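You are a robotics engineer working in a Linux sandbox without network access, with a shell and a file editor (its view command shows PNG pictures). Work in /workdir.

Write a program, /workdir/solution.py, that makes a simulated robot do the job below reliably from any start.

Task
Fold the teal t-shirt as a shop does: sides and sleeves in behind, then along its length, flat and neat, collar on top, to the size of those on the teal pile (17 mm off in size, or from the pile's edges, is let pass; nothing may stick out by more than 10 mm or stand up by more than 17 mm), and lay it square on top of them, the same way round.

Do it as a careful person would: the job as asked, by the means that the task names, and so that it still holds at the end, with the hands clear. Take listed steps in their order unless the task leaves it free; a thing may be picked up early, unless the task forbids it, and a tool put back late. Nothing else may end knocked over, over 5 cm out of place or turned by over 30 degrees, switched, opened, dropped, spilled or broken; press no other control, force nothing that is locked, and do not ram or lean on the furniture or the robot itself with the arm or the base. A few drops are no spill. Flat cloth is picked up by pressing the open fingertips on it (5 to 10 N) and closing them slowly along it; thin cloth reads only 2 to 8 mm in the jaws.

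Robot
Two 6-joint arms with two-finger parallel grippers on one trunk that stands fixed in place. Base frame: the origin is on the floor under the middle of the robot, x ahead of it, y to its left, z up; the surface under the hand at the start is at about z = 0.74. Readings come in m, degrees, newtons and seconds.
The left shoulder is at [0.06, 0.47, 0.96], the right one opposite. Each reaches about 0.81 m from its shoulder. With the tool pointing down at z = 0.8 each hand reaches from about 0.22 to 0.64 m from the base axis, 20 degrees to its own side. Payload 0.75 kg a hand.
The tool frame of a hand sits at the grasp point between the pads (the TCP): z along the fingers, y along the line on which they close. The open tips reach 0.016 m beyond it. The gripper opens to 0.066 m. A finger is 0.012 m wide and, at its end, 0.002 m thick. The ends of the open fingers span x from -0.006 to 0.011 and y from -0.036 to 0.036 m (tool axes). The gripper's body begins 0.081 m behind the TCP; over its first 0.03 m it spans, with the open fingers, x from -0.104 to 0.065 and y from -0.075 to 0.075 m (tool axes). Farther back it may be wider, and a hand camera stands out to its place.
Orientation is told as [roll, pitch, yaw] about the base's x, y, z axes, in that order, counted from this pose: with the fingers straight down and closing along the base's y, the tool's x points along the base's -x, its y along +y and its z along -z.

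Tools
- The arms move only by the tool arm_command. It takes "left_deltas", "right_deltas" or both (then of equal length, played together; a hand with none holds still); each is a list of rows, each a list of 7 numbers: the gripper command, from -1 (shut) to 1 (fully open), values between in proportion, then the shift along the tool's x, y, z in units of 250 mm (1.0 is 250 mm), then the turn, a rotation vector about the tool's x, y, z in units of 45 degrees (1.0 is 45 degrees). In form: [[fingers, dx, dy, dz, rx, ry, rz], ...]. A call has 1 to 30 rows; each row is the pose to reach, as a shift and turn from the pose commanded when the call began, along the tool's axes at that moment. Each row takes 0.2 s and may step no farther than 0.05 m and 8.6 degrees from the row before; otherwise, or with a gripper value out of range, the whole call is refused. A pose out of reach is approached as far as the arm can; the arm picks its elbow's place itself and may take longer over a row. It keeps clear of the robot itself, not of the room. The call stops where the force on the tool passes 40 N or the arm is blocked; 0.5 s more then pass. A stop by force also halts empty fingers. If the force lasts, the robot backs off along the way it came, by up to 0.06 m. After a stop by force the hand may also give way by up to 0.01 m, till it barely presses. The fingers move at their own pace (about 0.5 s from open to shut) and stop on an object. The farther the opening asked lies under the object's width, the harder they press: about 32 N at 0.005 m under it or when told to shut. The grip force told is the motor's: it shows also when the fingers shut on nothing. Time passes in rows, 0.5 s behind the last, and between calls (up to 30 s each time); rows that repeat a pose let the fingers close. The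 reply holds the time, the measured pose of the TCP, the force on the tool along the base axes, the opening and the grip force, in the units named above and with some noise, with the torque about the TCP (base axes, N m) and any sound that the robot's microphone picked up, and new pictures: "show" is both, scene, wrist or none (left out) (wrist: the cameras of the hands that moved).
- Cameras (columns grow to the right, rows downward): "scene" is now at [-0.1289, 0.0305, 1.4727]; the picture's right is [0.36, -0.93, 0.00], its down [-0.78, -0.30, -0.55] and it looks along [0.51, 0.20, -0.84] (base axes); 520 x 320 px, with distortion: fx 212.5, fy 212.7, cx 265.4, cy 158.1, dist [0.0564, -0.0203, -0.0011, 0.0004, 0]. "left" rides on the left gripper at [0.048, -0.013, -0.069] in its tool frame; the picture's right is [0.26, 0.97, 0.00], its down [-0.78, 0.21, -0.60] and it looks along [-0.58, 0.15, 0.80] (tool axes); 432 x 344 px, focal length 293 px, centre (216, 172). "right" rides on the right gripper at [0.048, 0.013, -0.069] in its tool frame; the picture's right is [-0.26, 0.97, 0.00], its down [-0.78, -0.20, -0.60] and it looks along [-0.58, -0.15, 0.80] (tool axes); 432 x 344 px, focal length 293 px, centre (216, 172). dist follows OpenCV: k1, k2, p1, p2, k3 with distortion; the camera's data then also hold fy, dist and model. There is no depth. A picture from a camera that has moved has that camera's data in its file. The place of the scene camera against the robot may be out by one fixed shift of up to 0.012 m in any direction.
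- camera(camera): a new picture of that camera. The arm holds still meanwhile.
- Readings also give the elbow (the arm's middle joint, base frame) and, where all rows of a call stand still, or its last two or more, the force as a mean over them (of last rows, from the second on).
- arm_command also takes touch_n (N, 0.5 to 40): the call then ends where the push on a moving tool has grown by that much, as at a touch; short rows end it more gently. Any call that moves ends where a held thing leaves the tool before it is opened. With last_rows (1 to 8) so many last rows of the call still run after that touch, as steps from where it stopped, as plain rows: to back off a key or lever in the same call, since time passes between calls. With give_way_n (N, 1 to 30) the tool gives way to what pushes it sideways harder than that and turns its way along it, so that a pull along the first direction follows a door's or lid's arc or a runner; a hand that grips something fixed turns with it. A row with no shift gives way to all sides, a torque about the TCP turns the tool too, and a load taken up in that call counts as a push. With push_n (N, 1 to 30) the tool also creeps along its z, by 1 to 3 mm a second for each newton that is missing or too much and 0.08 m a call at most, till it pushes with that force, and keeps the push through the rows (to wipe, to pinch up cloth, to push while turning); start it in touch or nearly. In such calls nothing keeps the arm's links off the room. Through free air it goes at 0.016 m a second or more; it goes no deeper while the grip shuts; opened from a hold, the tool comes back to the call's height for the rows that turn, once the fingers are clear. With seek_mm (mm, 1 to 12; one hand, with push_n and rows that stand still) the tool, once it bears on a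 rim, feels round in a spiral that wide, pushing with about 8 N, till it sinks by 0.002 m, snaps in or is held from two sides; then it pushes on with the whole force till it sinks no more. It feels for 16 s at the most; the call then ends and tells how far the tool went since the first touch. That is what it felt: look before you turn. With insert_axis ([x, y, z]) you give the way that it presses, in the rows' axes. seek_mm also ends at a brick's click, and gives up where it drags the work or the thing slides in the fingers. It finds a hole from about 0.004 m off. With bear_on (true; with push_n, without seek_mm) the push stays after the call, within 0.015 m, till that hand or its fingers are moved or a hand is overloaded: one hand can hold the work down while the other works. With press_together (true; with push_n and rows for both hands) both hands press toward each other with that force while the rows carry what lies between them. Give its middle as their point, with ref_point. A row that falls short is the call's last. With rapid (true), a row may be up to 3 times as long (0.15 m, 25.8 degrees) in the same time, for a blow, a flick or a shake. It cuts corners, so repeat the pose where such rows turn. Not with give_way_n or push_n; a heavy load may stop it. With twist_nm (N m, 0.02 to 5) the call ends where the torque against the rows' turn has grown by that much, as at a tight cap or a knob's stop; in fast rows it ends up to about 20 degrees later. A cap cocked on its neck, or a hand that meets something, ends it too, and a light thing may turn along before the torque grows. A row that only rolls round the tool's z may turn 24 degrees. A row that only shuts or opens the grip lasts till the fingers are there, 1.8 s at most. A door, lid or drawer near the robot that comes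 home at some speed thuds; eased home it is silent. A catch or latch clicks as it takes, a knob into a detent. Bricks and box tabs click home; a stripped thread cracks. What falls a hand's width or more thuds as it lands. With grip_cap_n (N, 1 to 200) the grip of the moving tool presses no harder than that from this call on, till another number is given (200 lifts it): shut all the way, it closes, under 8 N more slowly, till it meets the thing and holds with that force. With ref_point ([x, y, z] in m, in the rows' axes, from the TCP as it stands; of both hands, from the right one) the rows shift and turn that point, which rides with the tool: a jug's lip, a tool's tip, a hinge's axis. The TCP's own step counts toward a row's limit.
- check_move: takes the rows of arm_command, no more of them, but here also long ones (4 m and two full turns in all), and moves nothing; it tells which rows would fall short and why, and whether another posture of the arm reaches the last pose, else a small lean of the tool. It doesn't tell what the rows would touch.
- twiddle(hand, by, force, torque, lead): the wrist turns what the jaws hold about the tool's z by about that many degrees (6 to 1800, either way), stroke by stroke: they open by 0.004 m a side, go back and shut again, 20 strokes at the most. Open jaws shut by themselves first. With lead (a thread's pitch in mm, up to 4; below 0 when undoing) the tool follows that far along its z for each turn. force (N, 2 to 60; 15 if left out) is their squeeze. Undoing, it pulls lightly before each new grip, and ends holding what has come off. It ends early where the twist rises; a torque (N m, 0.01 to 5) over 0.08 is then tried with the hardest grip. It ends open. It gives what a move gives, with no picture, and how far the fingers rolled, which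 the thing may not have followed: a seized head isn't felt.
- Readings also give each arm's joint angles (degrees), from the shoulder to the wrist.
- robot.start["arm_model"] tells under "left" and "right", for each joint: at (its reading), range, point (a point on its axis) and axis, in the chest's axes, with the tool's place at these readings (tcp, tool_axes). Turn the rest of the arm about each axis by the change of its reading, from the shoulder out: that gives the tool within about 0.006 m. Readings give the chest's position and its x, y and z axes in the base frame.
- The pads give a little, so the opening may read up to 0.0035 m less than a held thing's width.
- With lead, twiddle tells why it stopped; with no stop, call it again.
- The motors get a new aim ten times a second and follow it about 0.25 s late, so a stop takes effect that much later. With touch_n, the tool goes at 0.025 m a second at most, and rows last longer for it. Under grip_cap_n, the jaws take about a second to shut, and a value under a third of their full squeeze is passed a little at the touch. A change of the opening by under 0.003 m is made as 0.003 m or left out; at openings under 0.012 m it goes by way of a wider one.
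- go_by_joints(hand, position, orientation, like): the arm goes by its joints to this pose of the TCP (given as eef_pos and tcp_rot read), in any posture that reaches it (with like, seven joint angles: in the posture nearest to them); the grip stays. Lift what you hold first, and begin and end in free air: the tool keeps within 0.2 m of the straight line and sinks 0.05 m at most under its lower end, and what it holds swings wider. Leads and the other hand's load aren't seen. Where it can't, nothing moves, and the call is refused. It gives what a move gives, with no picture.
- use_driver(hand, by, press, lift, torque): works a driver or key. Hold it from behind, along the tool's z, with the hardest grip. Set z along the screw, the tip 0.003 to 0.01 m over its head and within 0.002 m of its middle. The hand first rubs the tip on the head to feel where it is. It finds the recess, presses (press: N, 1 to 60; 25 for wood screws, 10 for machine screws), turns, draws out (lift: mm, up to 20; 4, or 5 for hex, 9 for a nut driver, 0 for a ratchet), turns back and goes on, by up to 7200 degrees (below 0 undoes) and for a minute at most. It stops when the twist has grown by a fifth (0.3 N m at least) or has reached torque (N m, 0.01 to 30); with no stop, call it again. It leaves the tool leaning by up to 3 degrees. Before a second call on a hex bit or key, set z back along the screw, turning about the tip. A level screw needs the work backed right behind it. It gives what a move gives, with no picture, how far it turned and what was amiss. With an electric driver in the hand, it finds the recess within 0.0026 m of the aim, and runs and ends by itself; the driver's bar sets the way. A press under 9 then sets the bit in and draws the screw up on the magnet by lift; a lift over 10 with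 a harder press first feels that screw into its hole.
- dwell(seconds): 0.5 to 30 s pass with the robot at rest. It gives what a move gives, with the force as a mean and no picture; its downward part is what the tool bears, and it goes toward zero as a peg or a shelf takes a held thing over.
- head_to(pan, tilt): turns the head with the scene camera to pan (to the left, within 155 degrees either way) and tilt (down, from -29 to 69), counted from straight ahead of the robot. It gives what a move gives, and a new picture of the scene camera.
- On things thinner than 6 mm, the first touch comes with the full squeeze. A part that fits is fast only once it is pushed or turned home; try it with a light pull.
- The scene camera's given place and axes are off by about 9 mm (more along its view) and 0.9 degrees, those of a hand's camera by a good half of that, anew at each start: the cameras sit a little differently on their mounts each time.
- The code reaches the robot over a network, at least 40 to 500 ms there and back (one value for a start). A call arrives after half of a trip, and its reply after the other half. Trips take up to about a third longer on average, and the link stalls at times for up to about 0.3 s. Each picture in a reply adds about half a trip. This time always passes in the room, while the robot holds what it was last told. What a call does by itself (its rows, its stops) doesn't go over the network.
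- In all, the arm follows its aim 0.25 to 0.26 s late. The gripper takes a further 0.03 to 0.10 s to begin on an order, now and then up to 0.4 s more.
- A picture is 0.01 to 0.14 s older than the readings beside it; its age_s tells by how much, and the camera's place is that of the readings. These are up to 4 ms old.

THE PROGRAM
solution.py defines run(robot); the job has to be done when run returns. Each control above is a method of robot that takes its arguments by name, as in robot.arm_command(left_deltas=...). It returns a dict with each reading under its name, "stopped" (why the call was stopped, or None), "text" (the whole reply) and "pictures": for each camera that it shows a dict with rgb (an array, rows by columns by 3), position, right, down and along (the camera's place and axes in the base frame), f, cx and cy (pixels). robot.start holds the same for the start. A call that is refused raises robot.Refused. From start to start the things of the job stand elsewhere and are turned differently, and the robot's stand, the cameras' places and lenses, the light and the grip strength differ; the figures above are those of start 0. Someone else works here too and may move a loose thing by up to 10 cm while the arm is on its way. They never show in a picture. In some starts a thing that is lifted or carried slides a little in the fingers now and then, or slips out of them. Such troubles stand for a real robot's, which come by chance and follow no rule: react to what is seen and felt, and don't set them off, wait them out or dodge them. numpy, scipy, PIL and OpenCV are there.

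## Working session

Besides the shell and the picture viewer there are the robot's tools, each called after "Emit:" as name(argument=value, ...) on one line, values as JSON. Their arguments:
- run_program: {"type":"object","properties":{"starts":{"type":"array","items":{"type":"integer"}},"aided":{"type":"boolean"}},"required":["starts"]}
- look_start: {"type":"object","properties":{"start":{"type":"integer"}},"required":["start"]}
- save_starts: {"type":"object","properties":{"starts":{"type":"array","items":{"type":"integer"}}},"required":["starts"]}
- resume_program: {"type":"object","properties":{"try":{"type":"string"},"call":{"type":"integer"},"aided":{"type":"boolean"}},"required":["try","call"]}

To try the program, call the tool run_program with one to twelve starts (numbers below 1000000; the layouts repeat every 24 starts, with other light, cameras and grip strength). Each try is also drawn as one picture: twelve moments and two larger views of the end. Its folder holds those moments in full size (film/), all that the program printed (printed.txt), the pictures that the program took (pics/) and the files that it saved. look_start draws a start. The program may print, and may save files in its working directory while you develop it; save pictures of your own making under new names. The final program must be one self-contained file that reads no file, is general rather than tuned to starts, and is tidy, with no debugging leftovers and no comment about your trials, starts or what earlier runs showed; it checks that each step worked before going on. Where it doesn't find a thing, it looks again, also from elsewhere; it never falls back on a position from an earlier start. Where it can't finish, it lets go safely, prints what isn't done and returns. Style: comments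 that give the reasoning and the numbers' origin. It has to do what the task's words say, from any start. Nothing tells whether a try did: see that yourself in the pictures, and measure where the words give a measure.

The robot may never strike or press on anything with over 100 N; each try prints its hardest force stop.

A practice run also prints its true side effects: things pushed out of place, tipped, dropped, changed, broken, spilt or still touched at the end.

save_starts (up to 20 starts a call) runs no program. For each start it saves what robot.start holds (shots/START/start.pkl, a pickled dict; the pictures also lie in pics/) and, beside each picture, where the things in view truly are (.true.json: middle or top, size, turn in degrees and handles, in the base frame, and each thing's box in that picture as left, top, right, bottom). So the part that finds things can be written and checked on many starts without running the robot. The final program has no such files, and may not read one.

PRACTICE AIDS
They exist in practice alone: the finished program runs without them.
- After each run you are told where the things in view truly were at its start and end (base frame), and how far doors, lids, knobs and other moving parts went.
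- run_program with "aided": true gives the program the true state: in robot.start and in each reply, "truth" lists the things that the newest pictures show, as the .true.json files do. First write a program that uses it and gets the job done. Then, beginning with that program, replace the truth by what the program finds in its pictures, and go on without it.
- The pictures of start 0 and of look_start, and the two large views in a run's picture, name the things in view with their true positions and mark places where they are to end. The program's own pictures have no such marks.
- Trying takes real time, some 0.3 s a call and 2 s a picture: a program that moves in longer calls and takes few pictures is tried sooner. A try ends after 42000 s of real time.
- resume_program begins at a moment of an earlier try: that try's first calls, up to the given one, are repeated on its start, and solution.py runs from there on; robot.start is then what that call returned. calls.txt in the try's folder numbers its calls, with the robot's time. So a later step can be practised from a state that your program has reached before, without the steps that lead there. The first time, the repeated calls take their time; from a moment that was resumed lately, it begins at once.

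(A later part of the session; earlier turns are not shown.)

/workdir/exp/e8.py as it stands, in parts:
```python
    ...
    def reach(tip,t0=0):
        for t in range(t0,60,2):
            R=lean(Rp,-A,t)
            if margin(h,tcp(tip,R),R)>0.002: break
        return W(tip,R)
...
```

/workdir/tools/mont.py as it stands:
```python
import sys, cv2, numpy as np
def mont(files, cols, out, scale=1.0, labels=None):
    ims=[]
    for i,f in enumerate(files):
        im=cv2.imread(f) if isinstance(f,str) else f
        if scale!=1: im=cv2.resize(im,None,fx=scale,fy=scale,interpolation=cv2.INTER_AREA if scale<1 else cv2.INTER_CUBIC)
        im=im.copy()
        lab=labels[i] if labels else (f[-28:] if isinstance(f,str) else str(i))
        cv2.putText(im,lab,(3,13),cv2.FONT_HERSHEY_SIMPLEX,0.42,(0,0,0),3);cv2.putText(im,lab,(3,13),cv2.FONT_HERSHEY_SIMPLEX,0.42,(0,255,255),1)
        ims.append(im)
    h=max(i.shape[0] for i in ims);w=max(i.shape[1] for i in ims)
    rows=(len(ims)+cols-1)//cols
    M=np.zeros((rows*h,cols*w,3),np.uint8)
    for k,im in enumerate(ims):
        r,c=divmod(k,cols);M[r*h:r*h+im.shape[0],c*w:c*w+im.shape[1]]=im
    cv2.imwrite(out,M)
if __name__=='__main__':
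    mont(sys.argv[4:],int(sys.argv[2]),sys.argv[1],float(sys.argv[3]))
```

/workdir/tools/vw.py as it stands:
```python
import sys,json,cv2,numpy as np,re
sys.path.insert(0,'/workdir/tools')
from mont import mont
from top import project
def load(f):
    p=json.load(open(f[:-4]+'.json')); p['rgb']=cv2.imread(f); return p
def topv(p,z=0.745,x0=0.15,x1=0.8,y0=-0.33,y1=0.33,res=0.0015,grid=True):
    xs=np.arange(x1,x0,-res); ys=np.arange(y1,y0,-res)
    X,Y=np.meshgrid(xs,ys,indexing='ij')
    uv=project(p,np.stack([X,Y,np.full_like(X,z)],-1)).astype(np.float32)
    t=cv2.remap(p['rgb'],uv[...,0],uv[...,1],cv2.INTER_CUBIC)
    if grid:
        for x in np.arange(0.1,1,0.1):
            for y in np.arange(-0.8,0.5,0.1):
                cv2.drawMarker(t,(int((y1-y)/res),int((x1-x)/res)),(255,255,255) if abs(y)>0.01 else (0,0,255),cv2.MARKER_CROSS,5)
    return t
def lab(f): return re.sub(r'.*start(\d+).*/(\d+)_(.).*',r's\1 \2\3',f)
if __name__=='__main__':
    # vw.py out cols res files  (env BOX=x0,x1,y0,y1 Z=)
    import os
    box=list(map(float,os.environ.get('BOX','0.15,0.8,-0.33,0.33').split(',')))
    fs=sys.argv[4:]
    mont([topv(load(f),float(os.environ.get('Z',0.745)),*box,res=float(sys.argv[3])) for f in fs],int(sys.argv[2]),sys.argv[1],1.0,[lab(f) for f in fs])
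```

View /workdir/v/a.png

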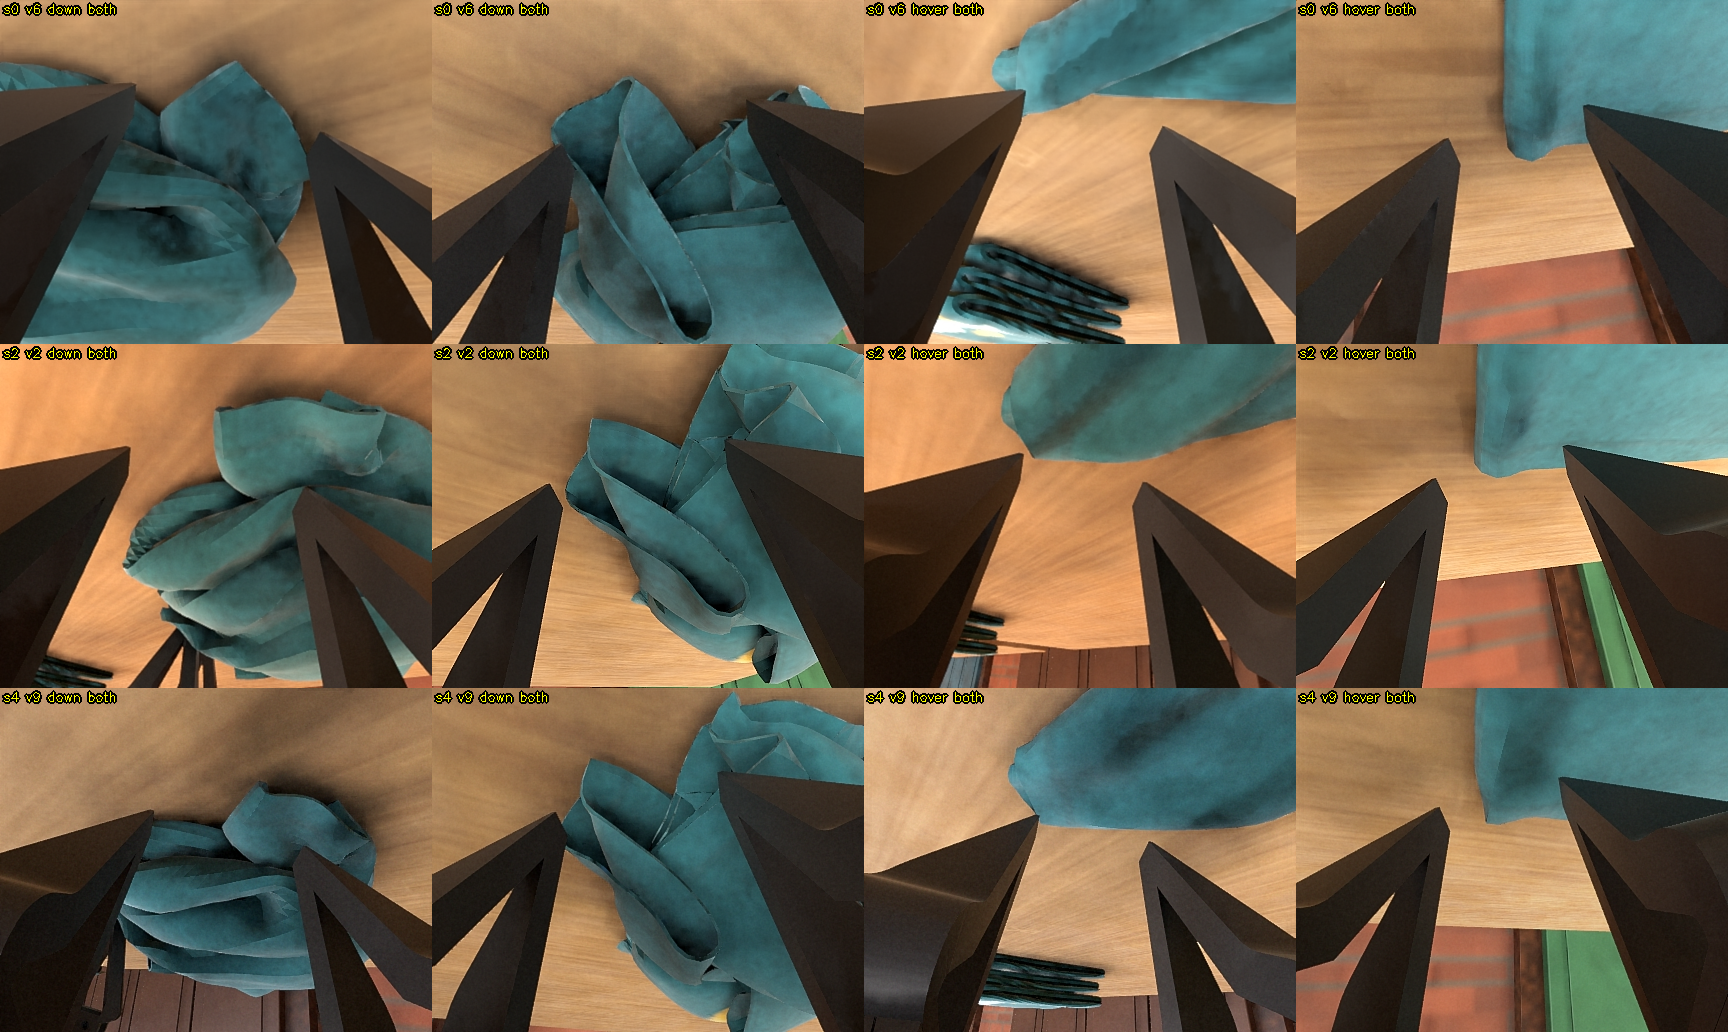

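View /workdir/v/b.png

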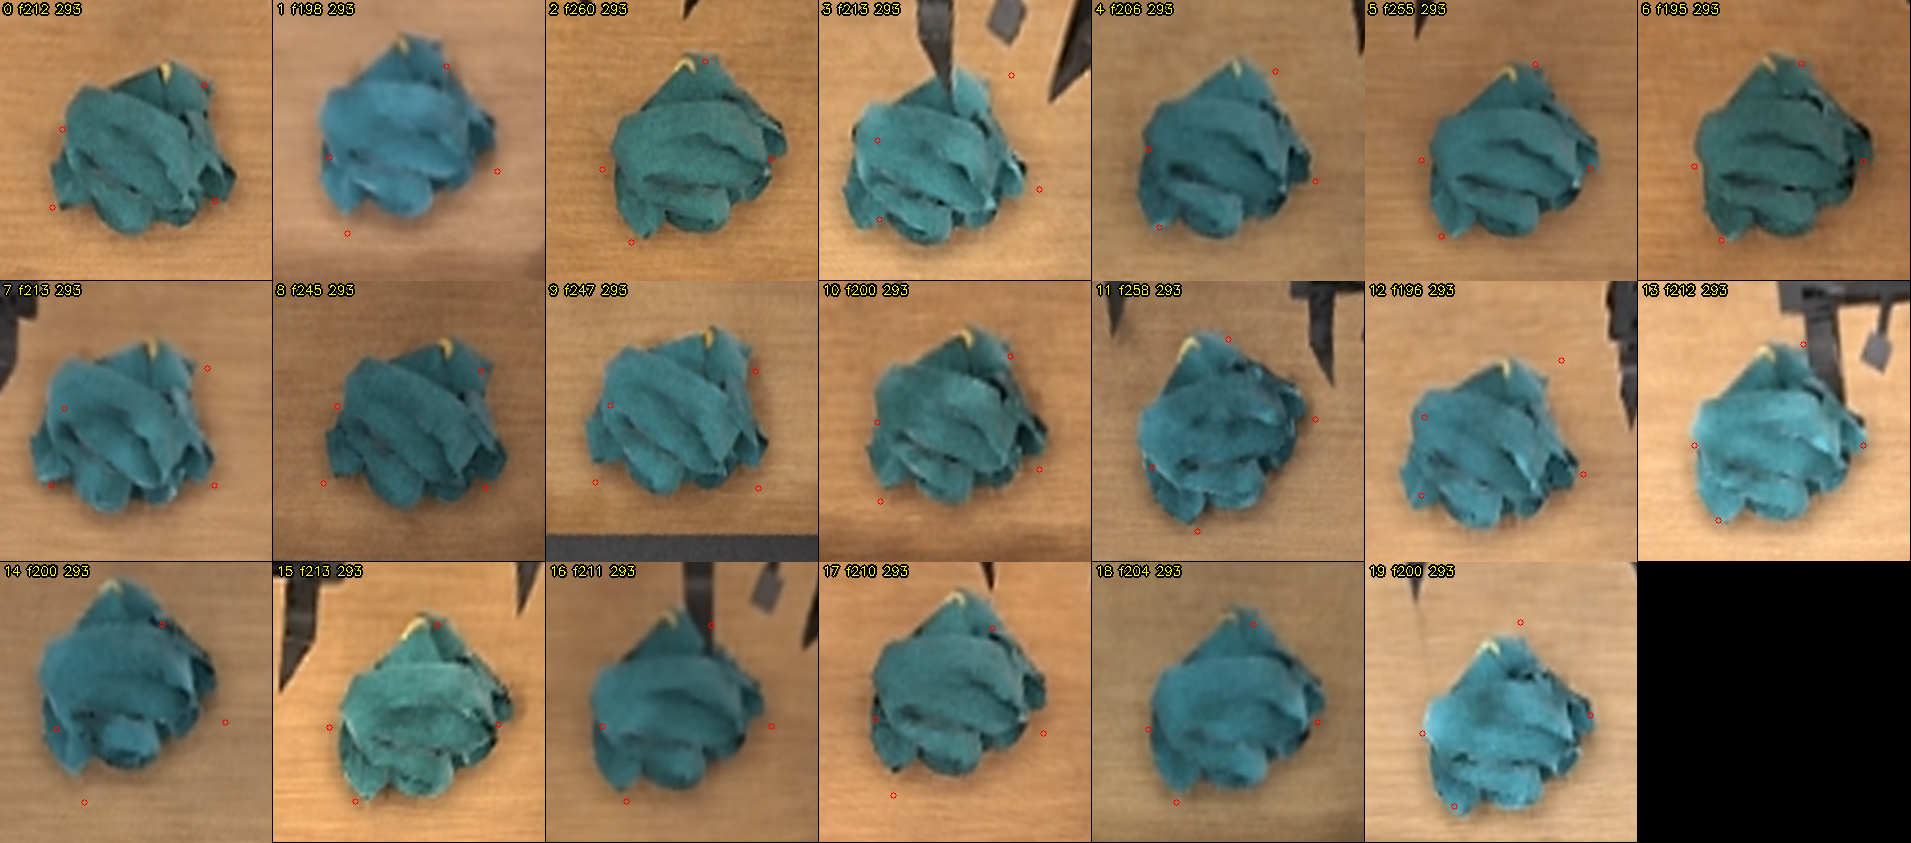

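```bash
mkdir -p /workdir/src && cd /workdir && cat > src/a_base.py <<'E'
"""Folds the teal t-shirt and lays it on the teal pile."""
import math
from collections import namedtuple

import cv2
import numpy as np
from scipy.optimize import least_squares
from scipy.spatial.transform import Rotation

HANDS = ('left', 'right')
SIDE = {'left': 1, 'right': -1}
SHOULDER = {hand: np.array([0.06, 0.47 * SIDE[hand], 0.96]) for hand in HANDS}
TABLE = 0.74
TIP = 0.016          # the fingertips reach this far beyond the TCP
OPEN = 0.066
UP = np.array([0.0, 0.0, 1.0])

# Where a hand is to be: its fingertips, its tool axes and its opening (None keeps it).
Pose = namedtuple('Pose', 'tip axes gap', defaults=[None])


class Trouble(Exception):
    """A step did not work."""


# ---------------------------------------------------------------- geometry

def unit(v):
    return v / np.linalg.norm(v)


def heading(v):
    return math.degrees(math.atan2(v[1], v[0]))


def direction(degrees):
    return np.array([math.cos(math.radians(degrees)), math.sin(math.radians(degrees))])


def left_of(v):
    return np.array([-v[1], v[0]])


def wrap(degrees):
    return (degrees + 180) % 360 - 180


def over(xy, height):
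    """The point at this height over the table."""
    return np.array([xy[0], xy[1], TABLE + height])


def tool_axes(roll_pitch_yaw):
    return Rotation.from_euler('xyz', roll_pitch_yaw, degrees=True).as_matrix() @ np.diag([-1.0, 1.0, -1.0])


def leaned(axes, toward, degrees):
    """The same tool with its wrist leaning toward a level direction."""
    return Rotation.from_rotvec(np.append(left_of(toward), 0) * math.radians(degrees)).as_matrix() @ axes


def pitched(yaw, degrees=0.0):
    """Fingers pointing down and this far ahead; the two fingertips stay level."""
    return leaned(tool_axes([0, 0, yaw]), -direction(yaw), degrees)


def bearing(hand, point):
    return heading(np.asarray(point)[:2] - SHOULDER[hand][:2])


def slack(hand, tip, axes):
    """How far a pose is inside the arm's reach (m).

    From the arm model: the wrist lies 0.2 m behind the TCP, the upper arm (0.306 m, cranked by
    11.3 degrees) and forearm (0.3 m) span 0.6 m, and the shoulder dips by 67 degrees at most.
    """
    wrist = tip - (0.2 + TIP) * axes[:, 2] - SHOULDER[hand]
    span = np.linalg.norm(wrist)
    if span > 0.605:
        return 0.6 - span
    elbow = math.acos(min(1.0, (0.3058 ** 2 + span ** 2 - 0.3 ** 2) / (2 * 0.3058 * span)))
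    dip = math.degrees(math.acos(wrist[2] / span) - elbow) - 11.3
    return min(0.6 - span, 0.001 * (67 - dip))


def reaching(hand, tip, axes, least=0.0, gap=None):
    """The pose with the least lean toward the hand's shoulder that is within reach."""
    tip = np.asarray(tip, float)
    back = -direction(bearing(hand, tip))
    for lean in np.arange(least, 96, 2.0):
        pose = Pose(tip, leaned(axes, back, lean), gap)
        if slack(hand, tip, pose.axes) > 0.004:
            break
    return pose


def level(hand, tip, yaw, least=0.0):
    """Tool axes that reach with the least pitch, so that both fingertips touch down together."""
    sign = 1 if abs(wrap(bearing(hand, tip) - yaw)) <= 90 else -1
    for pitch in np.arange(least, 52, 2.0):
        axes = pitched(yaw, sign * pitch)
        if slack(hand, tip - 0.006 * UP, axes) > 0.001:
            break
    return axes


# ---------------------------------------------------------------- motion

class Arms:
    """Moves the hands along lines between poses and keeps the newest readings."""

    def __init__(self, robot):
        self.robot = robot
        self.reading = robot.start
        self.aim = {hand: self.pose(hand)._replace(gap=OPEN) for hand in HANDS}

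    def pose(self, hand):
        axes = tool_axes(self.reading[hand + '_tcp_rot'])
        return Pose(np.array(self.reading[hand + '_eef_pos']) + TIP * axes[:, 2], axes)

    def tip(self, hand):
        return self.pose(hand).tip

    def holds(self, hand):
        """Shut on nothing the jaws read 0; cloth reads from 1 mm, a big wad still under 20 mm."""
        return 0.0008 < self.reading[hand + '_finger_gap'] < 0.02

    def move(self, *stations, step=0.048, turn=8.4, **options):
        """Goes through the stations, each {hand: Pose}, by at most step (m) and turn (degrees) a row."""
        hands = list(stations[0])
        rows = {hand: [self.aim[hand]] for hand in hands}
        for station in stations:
            legs = {hand: self._leg(rows[hand][-1], station[hand]) for hand in hands}
            count = max(1, *(math.ceil(max(length / step, angle / turn)) for length, angle, _ in legs.values()))
            for hand in hands:
                rows[hand] += [legs[hand][2](i / count) for i in range(1, count + 1)]
        show = options.pop('show', 'none')
        total = len(rows[hands[0]]) - 1
        for first in range(0, total, 30):
            last = min(first + 30, total)
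            deltas = {hand + '_deltas': [self._row(rows[hand][first], pose) for pose in rows[hand][first + 1:last + 1]]
                      for hand in hands}
            self.reading = self.robot.arm_command(**deltas, **options, show=show if last == total else 'none')
            cut_short = self.reading['stopped'] or 'out of reach' in self.reading['text']
            for hand in hands:
                self.aim[hand] = rows[hand][last]
                if cut_short or 'push_n' in options:
                    # Such a call ends elsewhere than its rows say, and the next one counts from there.
                    self.aim[hand] = self.pose(hand)._replace(gap=self.aim[hand].gap)
            if cut_short:
                return False
        return True

    @staticmethod
    def _leg(start, end):
        """Length, turn and course of the straight way of the TCP between two poses."""
        begin = start.tip - TIP * start.axes[:, 2]
        shift = end.tip - TIP * end.axes[:, 2] - begin
        spin = Rotation.from_matrix(start.axes.T @ end.axes).as_rotvec()
        opening = 0.0 if end.gap is None else end.gap - start.gap

        def at(share):
            axes = start.axes @ Rotation.from_rotvec(spin * share).as_matrix()
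            return Pose(begin + shift * share + TIP * axes[:, 2], axes, start.gap + opening * share)
        return np.linalg.norm(shift), math.degrees(np.linalg.norm(spin)), at

    @staticmethod
    def _row(origin, pose):
        shift = origin.axes.T @ (pose.tip - origin.tip - TIP * (pose.axes - origin.axes)[:, 2])
        spin = Rotation.from_matrix(origin.axes.T @ pose.axes).as_rotvec(degrees=True)
        return [float(v) for v in (np.clip(2 * pose.gap / OPEN - 1, -1, 1), *(shift / 0.25), *(spin / 45))]

E
cat > src/z_dev.py <<'E'

# ======================= development harness (not part of the final program)
import inspect, pickle, time, os
LOGF = open('log.txt', 'w')
def say(*a): print(*[np.round(x, 4).tolist() if isinstance(x, np.ndarray) else x for x in a], file=LOGF, flush=True)
def things(r):
    t = r.get('truth'); return (t['things'] if isinstance(t, dict) else t) or []
def true_shirt(r):
    t = [x for x in things(r) if x['name'] == 'teal t-shirt']; return t[0] if t else None
def variant(batch):
    for k in range(100):
        try: os.close(os.open(f'/tmp/variant_{batch}_{k}', os.O_CREAT | os.O_EXCL)); return k
        except FileExistsError: pass
class Tap:
    def __init__(s, robot):
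        s.r = robot; s.start = robot.start; s.Refused = robot.Refused; s.t0 = time.time(); s.log = [('start', dict(robot.start), None)]; s.notes = []
    def __getattr__(s, name):
        def call(**kw):
            f = inspect.currentframe().f_back; names = []; arms = None
            while f and f.f_code.co_name not in ('run', 'core_run'):
                if f.f_code.co_name == 'move': arms = f.f_locals.get('self'); rows = f.f_locals['rows']; last = f.f_locals['last']
                elif not f.f_code.co_name.startswith(('<', 'wrapped')): names.append(f.f_code.co_name)
                f = f.f_back
            r = getattr(s.r, name)(**kw)
            hs = [h for h in HANDS if h + '_deltas' in kw]
            tag = '.'.join(names[::-1]) + ('!' if 'push_n' in kw else '') + ' ' + ('both' if len(hs) == 2 else hs[0] if hs else name)
            s.log.append((tag, dict(r), {h: tuple(rows[h][last]) for h in hs} if arms else None))
            say(f"[{len(s.log)-1}] {tag} t={r.get('time_s')} real={time.time()-s.t0:.0f}", r.get('stopped') or '', [l for l in r['text'].split('\n') if 'reach' in l or 'sound' in l] or '')
            for h in hs:
                R = tool_axes(r[h + '_tcp_rot']); tip = np.array(r[h + '_eef_pos']) + TIP * R[:, 2]
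                m = min(slack(h, p.tip, p.axes) for p in rows[h][1:])
                say('    ', h, 'tip', tip, r[h + '_tcp_rot'], 'err', np.round(1000 * (tip - rows[h][last].tip)).astype(int), 'F', r[h + '_contact_force'], 'gap', r[h + '_finger_gap'], f'!!slack {m:.3f}' if m < -0.002 else '')
            t = true_shirt(r)
            if t: say('     shirt', t['own_corners'], t['neck'], t['top_z'])
            return r
        return call
    def save(s): pickle.dump(s.log, open('log.pkl', 'wb'))
E
cat > exp/c1.py <<'E'
def job(robot):
    a=Arms(robot)
    def shot(): a.reading=robot.head_to(pan=-15,tilt=47)
    a.move({h:Pose(np.array([0.28,0.5*SIDE[h],1.12]),pitched(-SIDE[h]*20,25),0) for h in HANDS})
    shot()
    for L,R in (((0.30,0.2),(0.30,-0.2)),((0.55,0.17),(0.58,-0.22)),((0.45,0.06),(0.66,-0.45)),((0.3,0.03),(0.3,-0.35))):
        st={h:reaching(h,over(p,0.11),pitched(-SIDE[h]*70,30),gap=0) for h,p in zip(HANDS,(L,R))}
        a.move(st,st,show='both')
def run(robot):
    t=Tap(robot)
    try: job(t)
    finally: t.save()
E
cat src/a_base.py src/z_dev.py exp/c1.py > solution.py && python -c "import ast;ast.parse(open('solution.py').read())"
```

```text
(no output)
```

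Emit:
run_program(starts=[0,1,2,3,4,5,7,8,11,14], aided=true)

```text
start 0: the program ran to its end; ended at 17 s after 6 calls; force stops 0; side effects: none; picture: runs/021_start0/film.png
truly, at the start (base frame, m): teal t-shirt middle [0.423, 0.073, 0.768], its own corners (two of the hem, then the upper outer ends) [[0.37, 0.112, 0.742], [0.367, 0.02, 0.742], [0.386, -0.016, 0.741], [0.41, 0.166, 0.741]], the middle of its top edge [0.51, 0.02, 0.742], 21% lying open; folded teal t-shirt middle [0.45, -0.392, 0.792], turned -94.0 degrees
truly, at the end (base frame, m): teal t-shirt middle [0.423, 0.073, 0.768], its own corners (two of the hem, then the upper outer ends) [[0.37, 0.112, 0.742], [0.367, 0.02, 0.742], [0.386, -0.016, 0.741], [0.41, 0.166, 0.741]], the middle of its top edge [0.51, 0.02, 0.742], 21% lying open; folded teal t-shirt middle [0.45, -0.392, 0.792], turned -94.0 degrees; folded teal t-shirt middle [0.453, -0.401, 0.771], turned -93.0 degrees; folded teal t-shirt middle [0.458, -0.397, 0.75], turned -95.0 degrees

start 1: the program ran to its end; ended at 17 s after 6 calls; force stops 0; side effects: none; picture: runs/021_start1/film.png
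truly, at the start (base frame, m): teal t-shirt middle [0.398, 0.022, 0.768], its own corners (two of the hem, then the upper outer ends) [[0.335, 0.039, 0.742], [0.365, -0.048, 0.742], [0.395, -0.075, 0.741], [0.353, 0.104, 0.741]], the middle of its top edge [0.498, 0.003, 0.742], 21% lying open
truly, at the end (base frame, m): teal t-shirt middle [0.398, 0.022, 0.768], its own corners (two of the hem, then the upper outer ends) [[0.335, 0.039, 0.742], [0.365, -0.048, 0.742], [0.395, -0.075, 0.741], [0.353, 0.104, 0.741]], the middle of its top edge [0.498, 0.003, 0.742], 21% lying open; folded teal t-shirt middle [0.501, -0.489, 0.792], turned -91.0 degrees; folded teal t-shirt middle [0.506, -0.496, 0.771], turned -90.0 degrees; folded teal t-shirt middle [0.51, -0.492, 0.75], turned -93.0 degrees

start 2: the program ran to its end; ended at 14 s after 6 calls; force stops 0; side effects: none; picture: runs/021_start2/film.png
truly, at the start (base frame, m): teal t-shirt middle [0.386, -0.03, 0.768], its own corners (two of the hem, then the upper outer ends) [[0.321, -0.022, 0.742], [0.363, -0.104, 0.742], [0.397, -0.125, 0.741], [0.329, 0.045, 0.741]], the middle of its top edge [0.487, -0.034, 0.742], 20% lying open; folded teal t-shirt middle [0.357, -0.592, 0.792], turned -117.0 degrees; folded teal t-shirt middle [0.356, -0.596, 0.771], turned -116.0 degrees; folded teal t-shirt middle [0.363, -0.593, 0.75], turned -119.0 degrees
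truly, at the end (base frame, m): teal t-shirt middle [0.386, -0.03, 0.768], its own corners (two of the hem, then the upper outer ends) [[0.321, -0.022, 0.742], [0.363, -0.104, 0.742], [0.397, -0.125, 0.741], [0.329, 0.045, 0.741]], the middle of its top edge [0.487, -0.034, 0.742], 20% lying open; folded teal t-shirt middle [0.357, -0.592, 0.792], turned -117.0 degrees; folded teal t-shirt middle [0.356, -0.596, 0.771], turned -116.0 degrees; folded teal t-shirt middle [0.363, -0.593, 0.75], turned -119.0 degrees

start 3: the program ran to its end; ended at 15 s after 6 calls; force stops 0; side effects: none; picture: runs/021_start3/film.png
truly, at the start (base frame, m): teal t-shirt middle [0.446, -0.095, 0.768], its own corners (two of the hem, then the upper outer ends) [[0.388, -0.065, 0.742], [0.399, -0.156, 0.742], [0.423, -0.189, 0.741], [0.419, -0.006, 0.741]], the middle of its top edge [0.54, -0.135, 0.742], 21% lying open
truly, at the end (base frame, m): teal t-shirt middle [0.446, -0.095, 0.768], its own corners (two of the hem, then the upper outer ends) [[0.388, -0.065, 0.742], [0.399, -0.156, 0.742], [0.423, -0.189, 0.741], [0.419, -0.006, 0.741]], the middle of its top edge [0.54, -0.135, 0.742], 21% lying open; folded teal t-shirt middle [0.443, -0.523, 0.792], turned -74.0 degrees; folded teal t-shirt middle [0.45, -0.528, 0.771], turned -73.0 degrees; folded teal t-shirt middle [0.453, -0.518, 0.75], turned -75.0 degrees

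start 4: the program ran to its end; ended at 14 s after 6 calls; force stops 0; side effects: none; picture: runs/021_start4/film.png
truly, at the start (base frame, m): teal t-shirt middle [0.535, -0.14, 0.768], its own corners (two of the hem, then the upper outer ends) [[0.474, -0.116, 0.742], [0.494, -0.206, 0.742], [0.521, -0.236, 0.741], [0.499, -0.054, 0.741]], the middle of its top edge [0.632, -0.17, 0.742], 20% lying open; folded teal t-shirt middle [0.541, -0.53, 0.792], turned -78.0 degrees
truly, at the end (base frame, m): teal t-shirt middle [0.535, -0.14, 0.768], its own corners (two of the hem, then the upper outer ends) [[0.474, -0.116, 0.742], [0.494, -0.206, 0.742], [0.521, -0.236, 0.741], [0.499, -0.054, 0.741]], the middle of its top edge [0.632, -0.17, 0.742], 20% lying open; folded teal t-shirt middle [0.541, -0.53, 0.792], turned -78.0 degrees; folded teal t-shirt middle [0.547, -0.531, 0.771], turned -77.0 degrees; folded teal t-shirt middle [0.551, -0.524, 0.75], turned -79.0 degrees

start 5: the program ran to its end; ended at 14 s after 6 calls; force stops 0; side effects: none; picture: runs/021_start5/film.png
truly, at the start (base frame, m): teal t-shirt middle [0.4, -0.067, 0.768], its own corners (two of the hem, then the upper outer ends) [[0.336, -0.052, 0.742], [0.369, -0.138, 0.742], [0.4, -0.164, 0.741], [0.352, 0.013, 0.741]], the middle of its top edge [0.501, -0.083, 0.742], 20% lying open
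truly, at the end (base frame, m): teal t-shirt middle [0.4, -0.067, 0.768], its own corners (two of the hem, then the upper outer ends) [[0.336, -0.052, 0.742], [0.369, -0.138, 0.742], [0.4, -0.164, 0.741], [0.352, 0.013, 0.741]], the middle of its top edge [0.501, -0.083, 0.742], 20% lying open; folded teal t-shirt middle [0.392, -0.641, 0.792], turned -77.0 degrees; folded teal t-shirt middle [0.398, -0.643, 0.771], turned -75.0 degrees; folded teal t-shirt middle [0.403, -0.634, 0.75], turned -78.0 degrees

start 7: the program ran to its end; ended at 13 s after 6 calls; force stops 0; side effects: none; picture: runs/021_start7/film.png
truly, at the start (base frame, m): teal t-shirt middle [0.464, -0.069, 0.768], its own corners (two of the hem, then the upper outer ends) [[0.412, -0.03, 0.742], [0.407, -0.121, 0.742], [0.425, -0.158, 0.741], [0.454, 0.023, 0.741]], the middle of its top edge [0.549, -0.125, 0.742], 20% lying open; folded teal t-shirt middle [0.427, -0.647, 0.792], turned -112.0 degrees; folded teal t-shirt middle [0.426, -0.655, 0.771], turned -110.0 degrees; folded teal t-shirt middle [0.433, -0.649, 0.75], turned -113.0 degrees
truly, at the end (base frame, m): teal t-shirt middle [0.464, -0.069, 0.768], its own corners (two of the hem, then the upper outer ends) [[0.412, -0.03, 0.742], [0.407, -0.121, 0.742], [0.425, -0.158, 0.741], [0.454, 0.023, 0.741]], the middle of its top edge [0.549, -0.125, 0.742], 20% lying open; folded teal t-shirt middle [0.427, -0.647, 0.792], turned -112.0 degrees; folded teal t-shirt middle [0.426, -0.655, 0.771], turned -110.0 degrees; folded teal t-shirt middle [0.433, -0.649, 0.75], turned -113.0 degrees

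start 8: the program ran to its end; ended at 14 s after 6 calls; force stops 0; side effects: none; picture: runs/021_start8/film.png
truly, at the start (base frame, m): teal t-shirt middle [0.381, -0.036, 0.768], its own corners (two of the hem, then the upper outer ends) [[0.33, 0.005, 0.742], [0.321, -0.086, 0.742], [0.338, -0.123, 0.741], [0.373, 0.057, 0.741]], the middle of its top edge [0.464, -0.095, 0.742], 20% lying open; folded teal t-shirt middle [0.325, -0.515, 0.792], turned -70.0 degrees; folded teal t-shirt middle [0.331, -0.522, 0.771], turned -69.0 degrees; folded teal t-shirt middle [0.335, -0.512, 0.75], turned -72.0 degrees
truly, at the end (base frame, m): teal t-shirt middle [0.381, -0.036, 0.768], its own corners (two of the hem, then the upper outer ends) [[0.33, 0.005, 0.742], [0.321, -0.086, 0.742], [0.338, -0.123, 0.741], [0.373, 0.057, 0.741]], the middle of its top edge [0.464, -0.095, 0.742], 20% lying open; folded teal t-shirt middle [0.325, -0.515, 0.792], turned -70.0 degrees; folded teal t-shirt middle [0.331, -0.522, 0.771], turned -69.0 degrees; folded teal t-shirt middle [0.335, -0.512, 0.75], turned -72.0 degrees

start 11: the program ran to its end; ended at 15 s after 6 calls; force stops 0; side effects: none; picture: runs/021_start11/film.png
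truly, at the start (base frame, m): teal t-shirt middle [0.446, 0.076, 0.768], its own corners (two of the hem, then the upper outer ends) [[0.381, 0.069, 0.742], [0.44, -0.001, 0.742], [0.478, -0.015, 0.741], [0.375, 0.136, 0.741]], the middle of its top edge [0.546, 0.094, 0.742], 20% lying open; folded teal t-shirt middle [0.354, -0.384, 0.792], turned -82.0 degrees; folded teal t-shirt middle [0.36, -0.385, 0.771], turned -81.0 degrees; folded teal t-shirt middle [0.365, -0.379, 0.75], turned -84.0 degrees
truly, at the end (base frame, m): teal t-shirt middle [0.446, 0.076, 0.768], its own corners (two of the hem, then the upper outer ends) [[0.381, 0.069, 0.742], [0.44, -0.001, 0.742], [0.478, -0.015, 0.741], [0.375, 0.136, 0.741]], the middle of its top edge [0.546, 0.094, 0.742], 20% lying open; folded teal t-shirt middle [0.354, -0.384, 0.792], turned -82.0 degrees; folded teal t-shirt middle [0.36, -0.385, 0.771], turned -81.0 degrees; folded teal t-shirt middle [0.365, -0.379, 0.75], turned -84.0 degrees

start 14: the program ran to its end; ended at 18 s after 6 calls; force stops 0; side effects: none; picture: runs/021_start14/film.png
truly, at the start (base frame, m): teal t-shirt middle [0.485, 0.049, 0.768], its own corners (two of the hem, then the upper outer ends) [[0.42, 0.058, 0.742], [0.46, -0.024, 0.742], [0.493, -0.047, 0.741], [0.43, 0.125, 0.741]], the middle of its top edge [0.586, 0.041, 0.742], 20% lying open; folded teal t-shirt middle [0.475, -0.495, 0.792], turned -120.0 degrees
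truly, at the end (base frame, m): teal t-shirt middle [0.485, 0.049, 0.768], its own corners (two of the hem, then the upper outer ends) [[0.42, 0.058, 0.742], [0.46, -0.024, 0.742], [0.493, -0.047, 0.741], [0.43, 0.125, 0.741]], the middle of its top edge [0.586, 0.041, 0.742], 20% lying open; folded teal t-shirt middle [0.475, -0.495, 0.792], turned -120.0 degrees; folded teal t-shirt middle [0.473, -0.499, 0.771], turned -119.0 degrees; folded teal t-shirt middle [0.48, -0.497, 0.75], turned -121.0 degrees
```

```bash
cd /workdir && python tools/pics.py v/a.png 4 0.9 021 's:head,s:both:1,s:both:2,s:both:3' 1,2,5,8 && CROP=130,40,310,200 python tools/pics.py v/b.png 8 1.2 021 'l:both:1,l:both:2,r:both:1,r:both:2' 0,1,2,3,4,5,7,8
```

```text
(no output)
```

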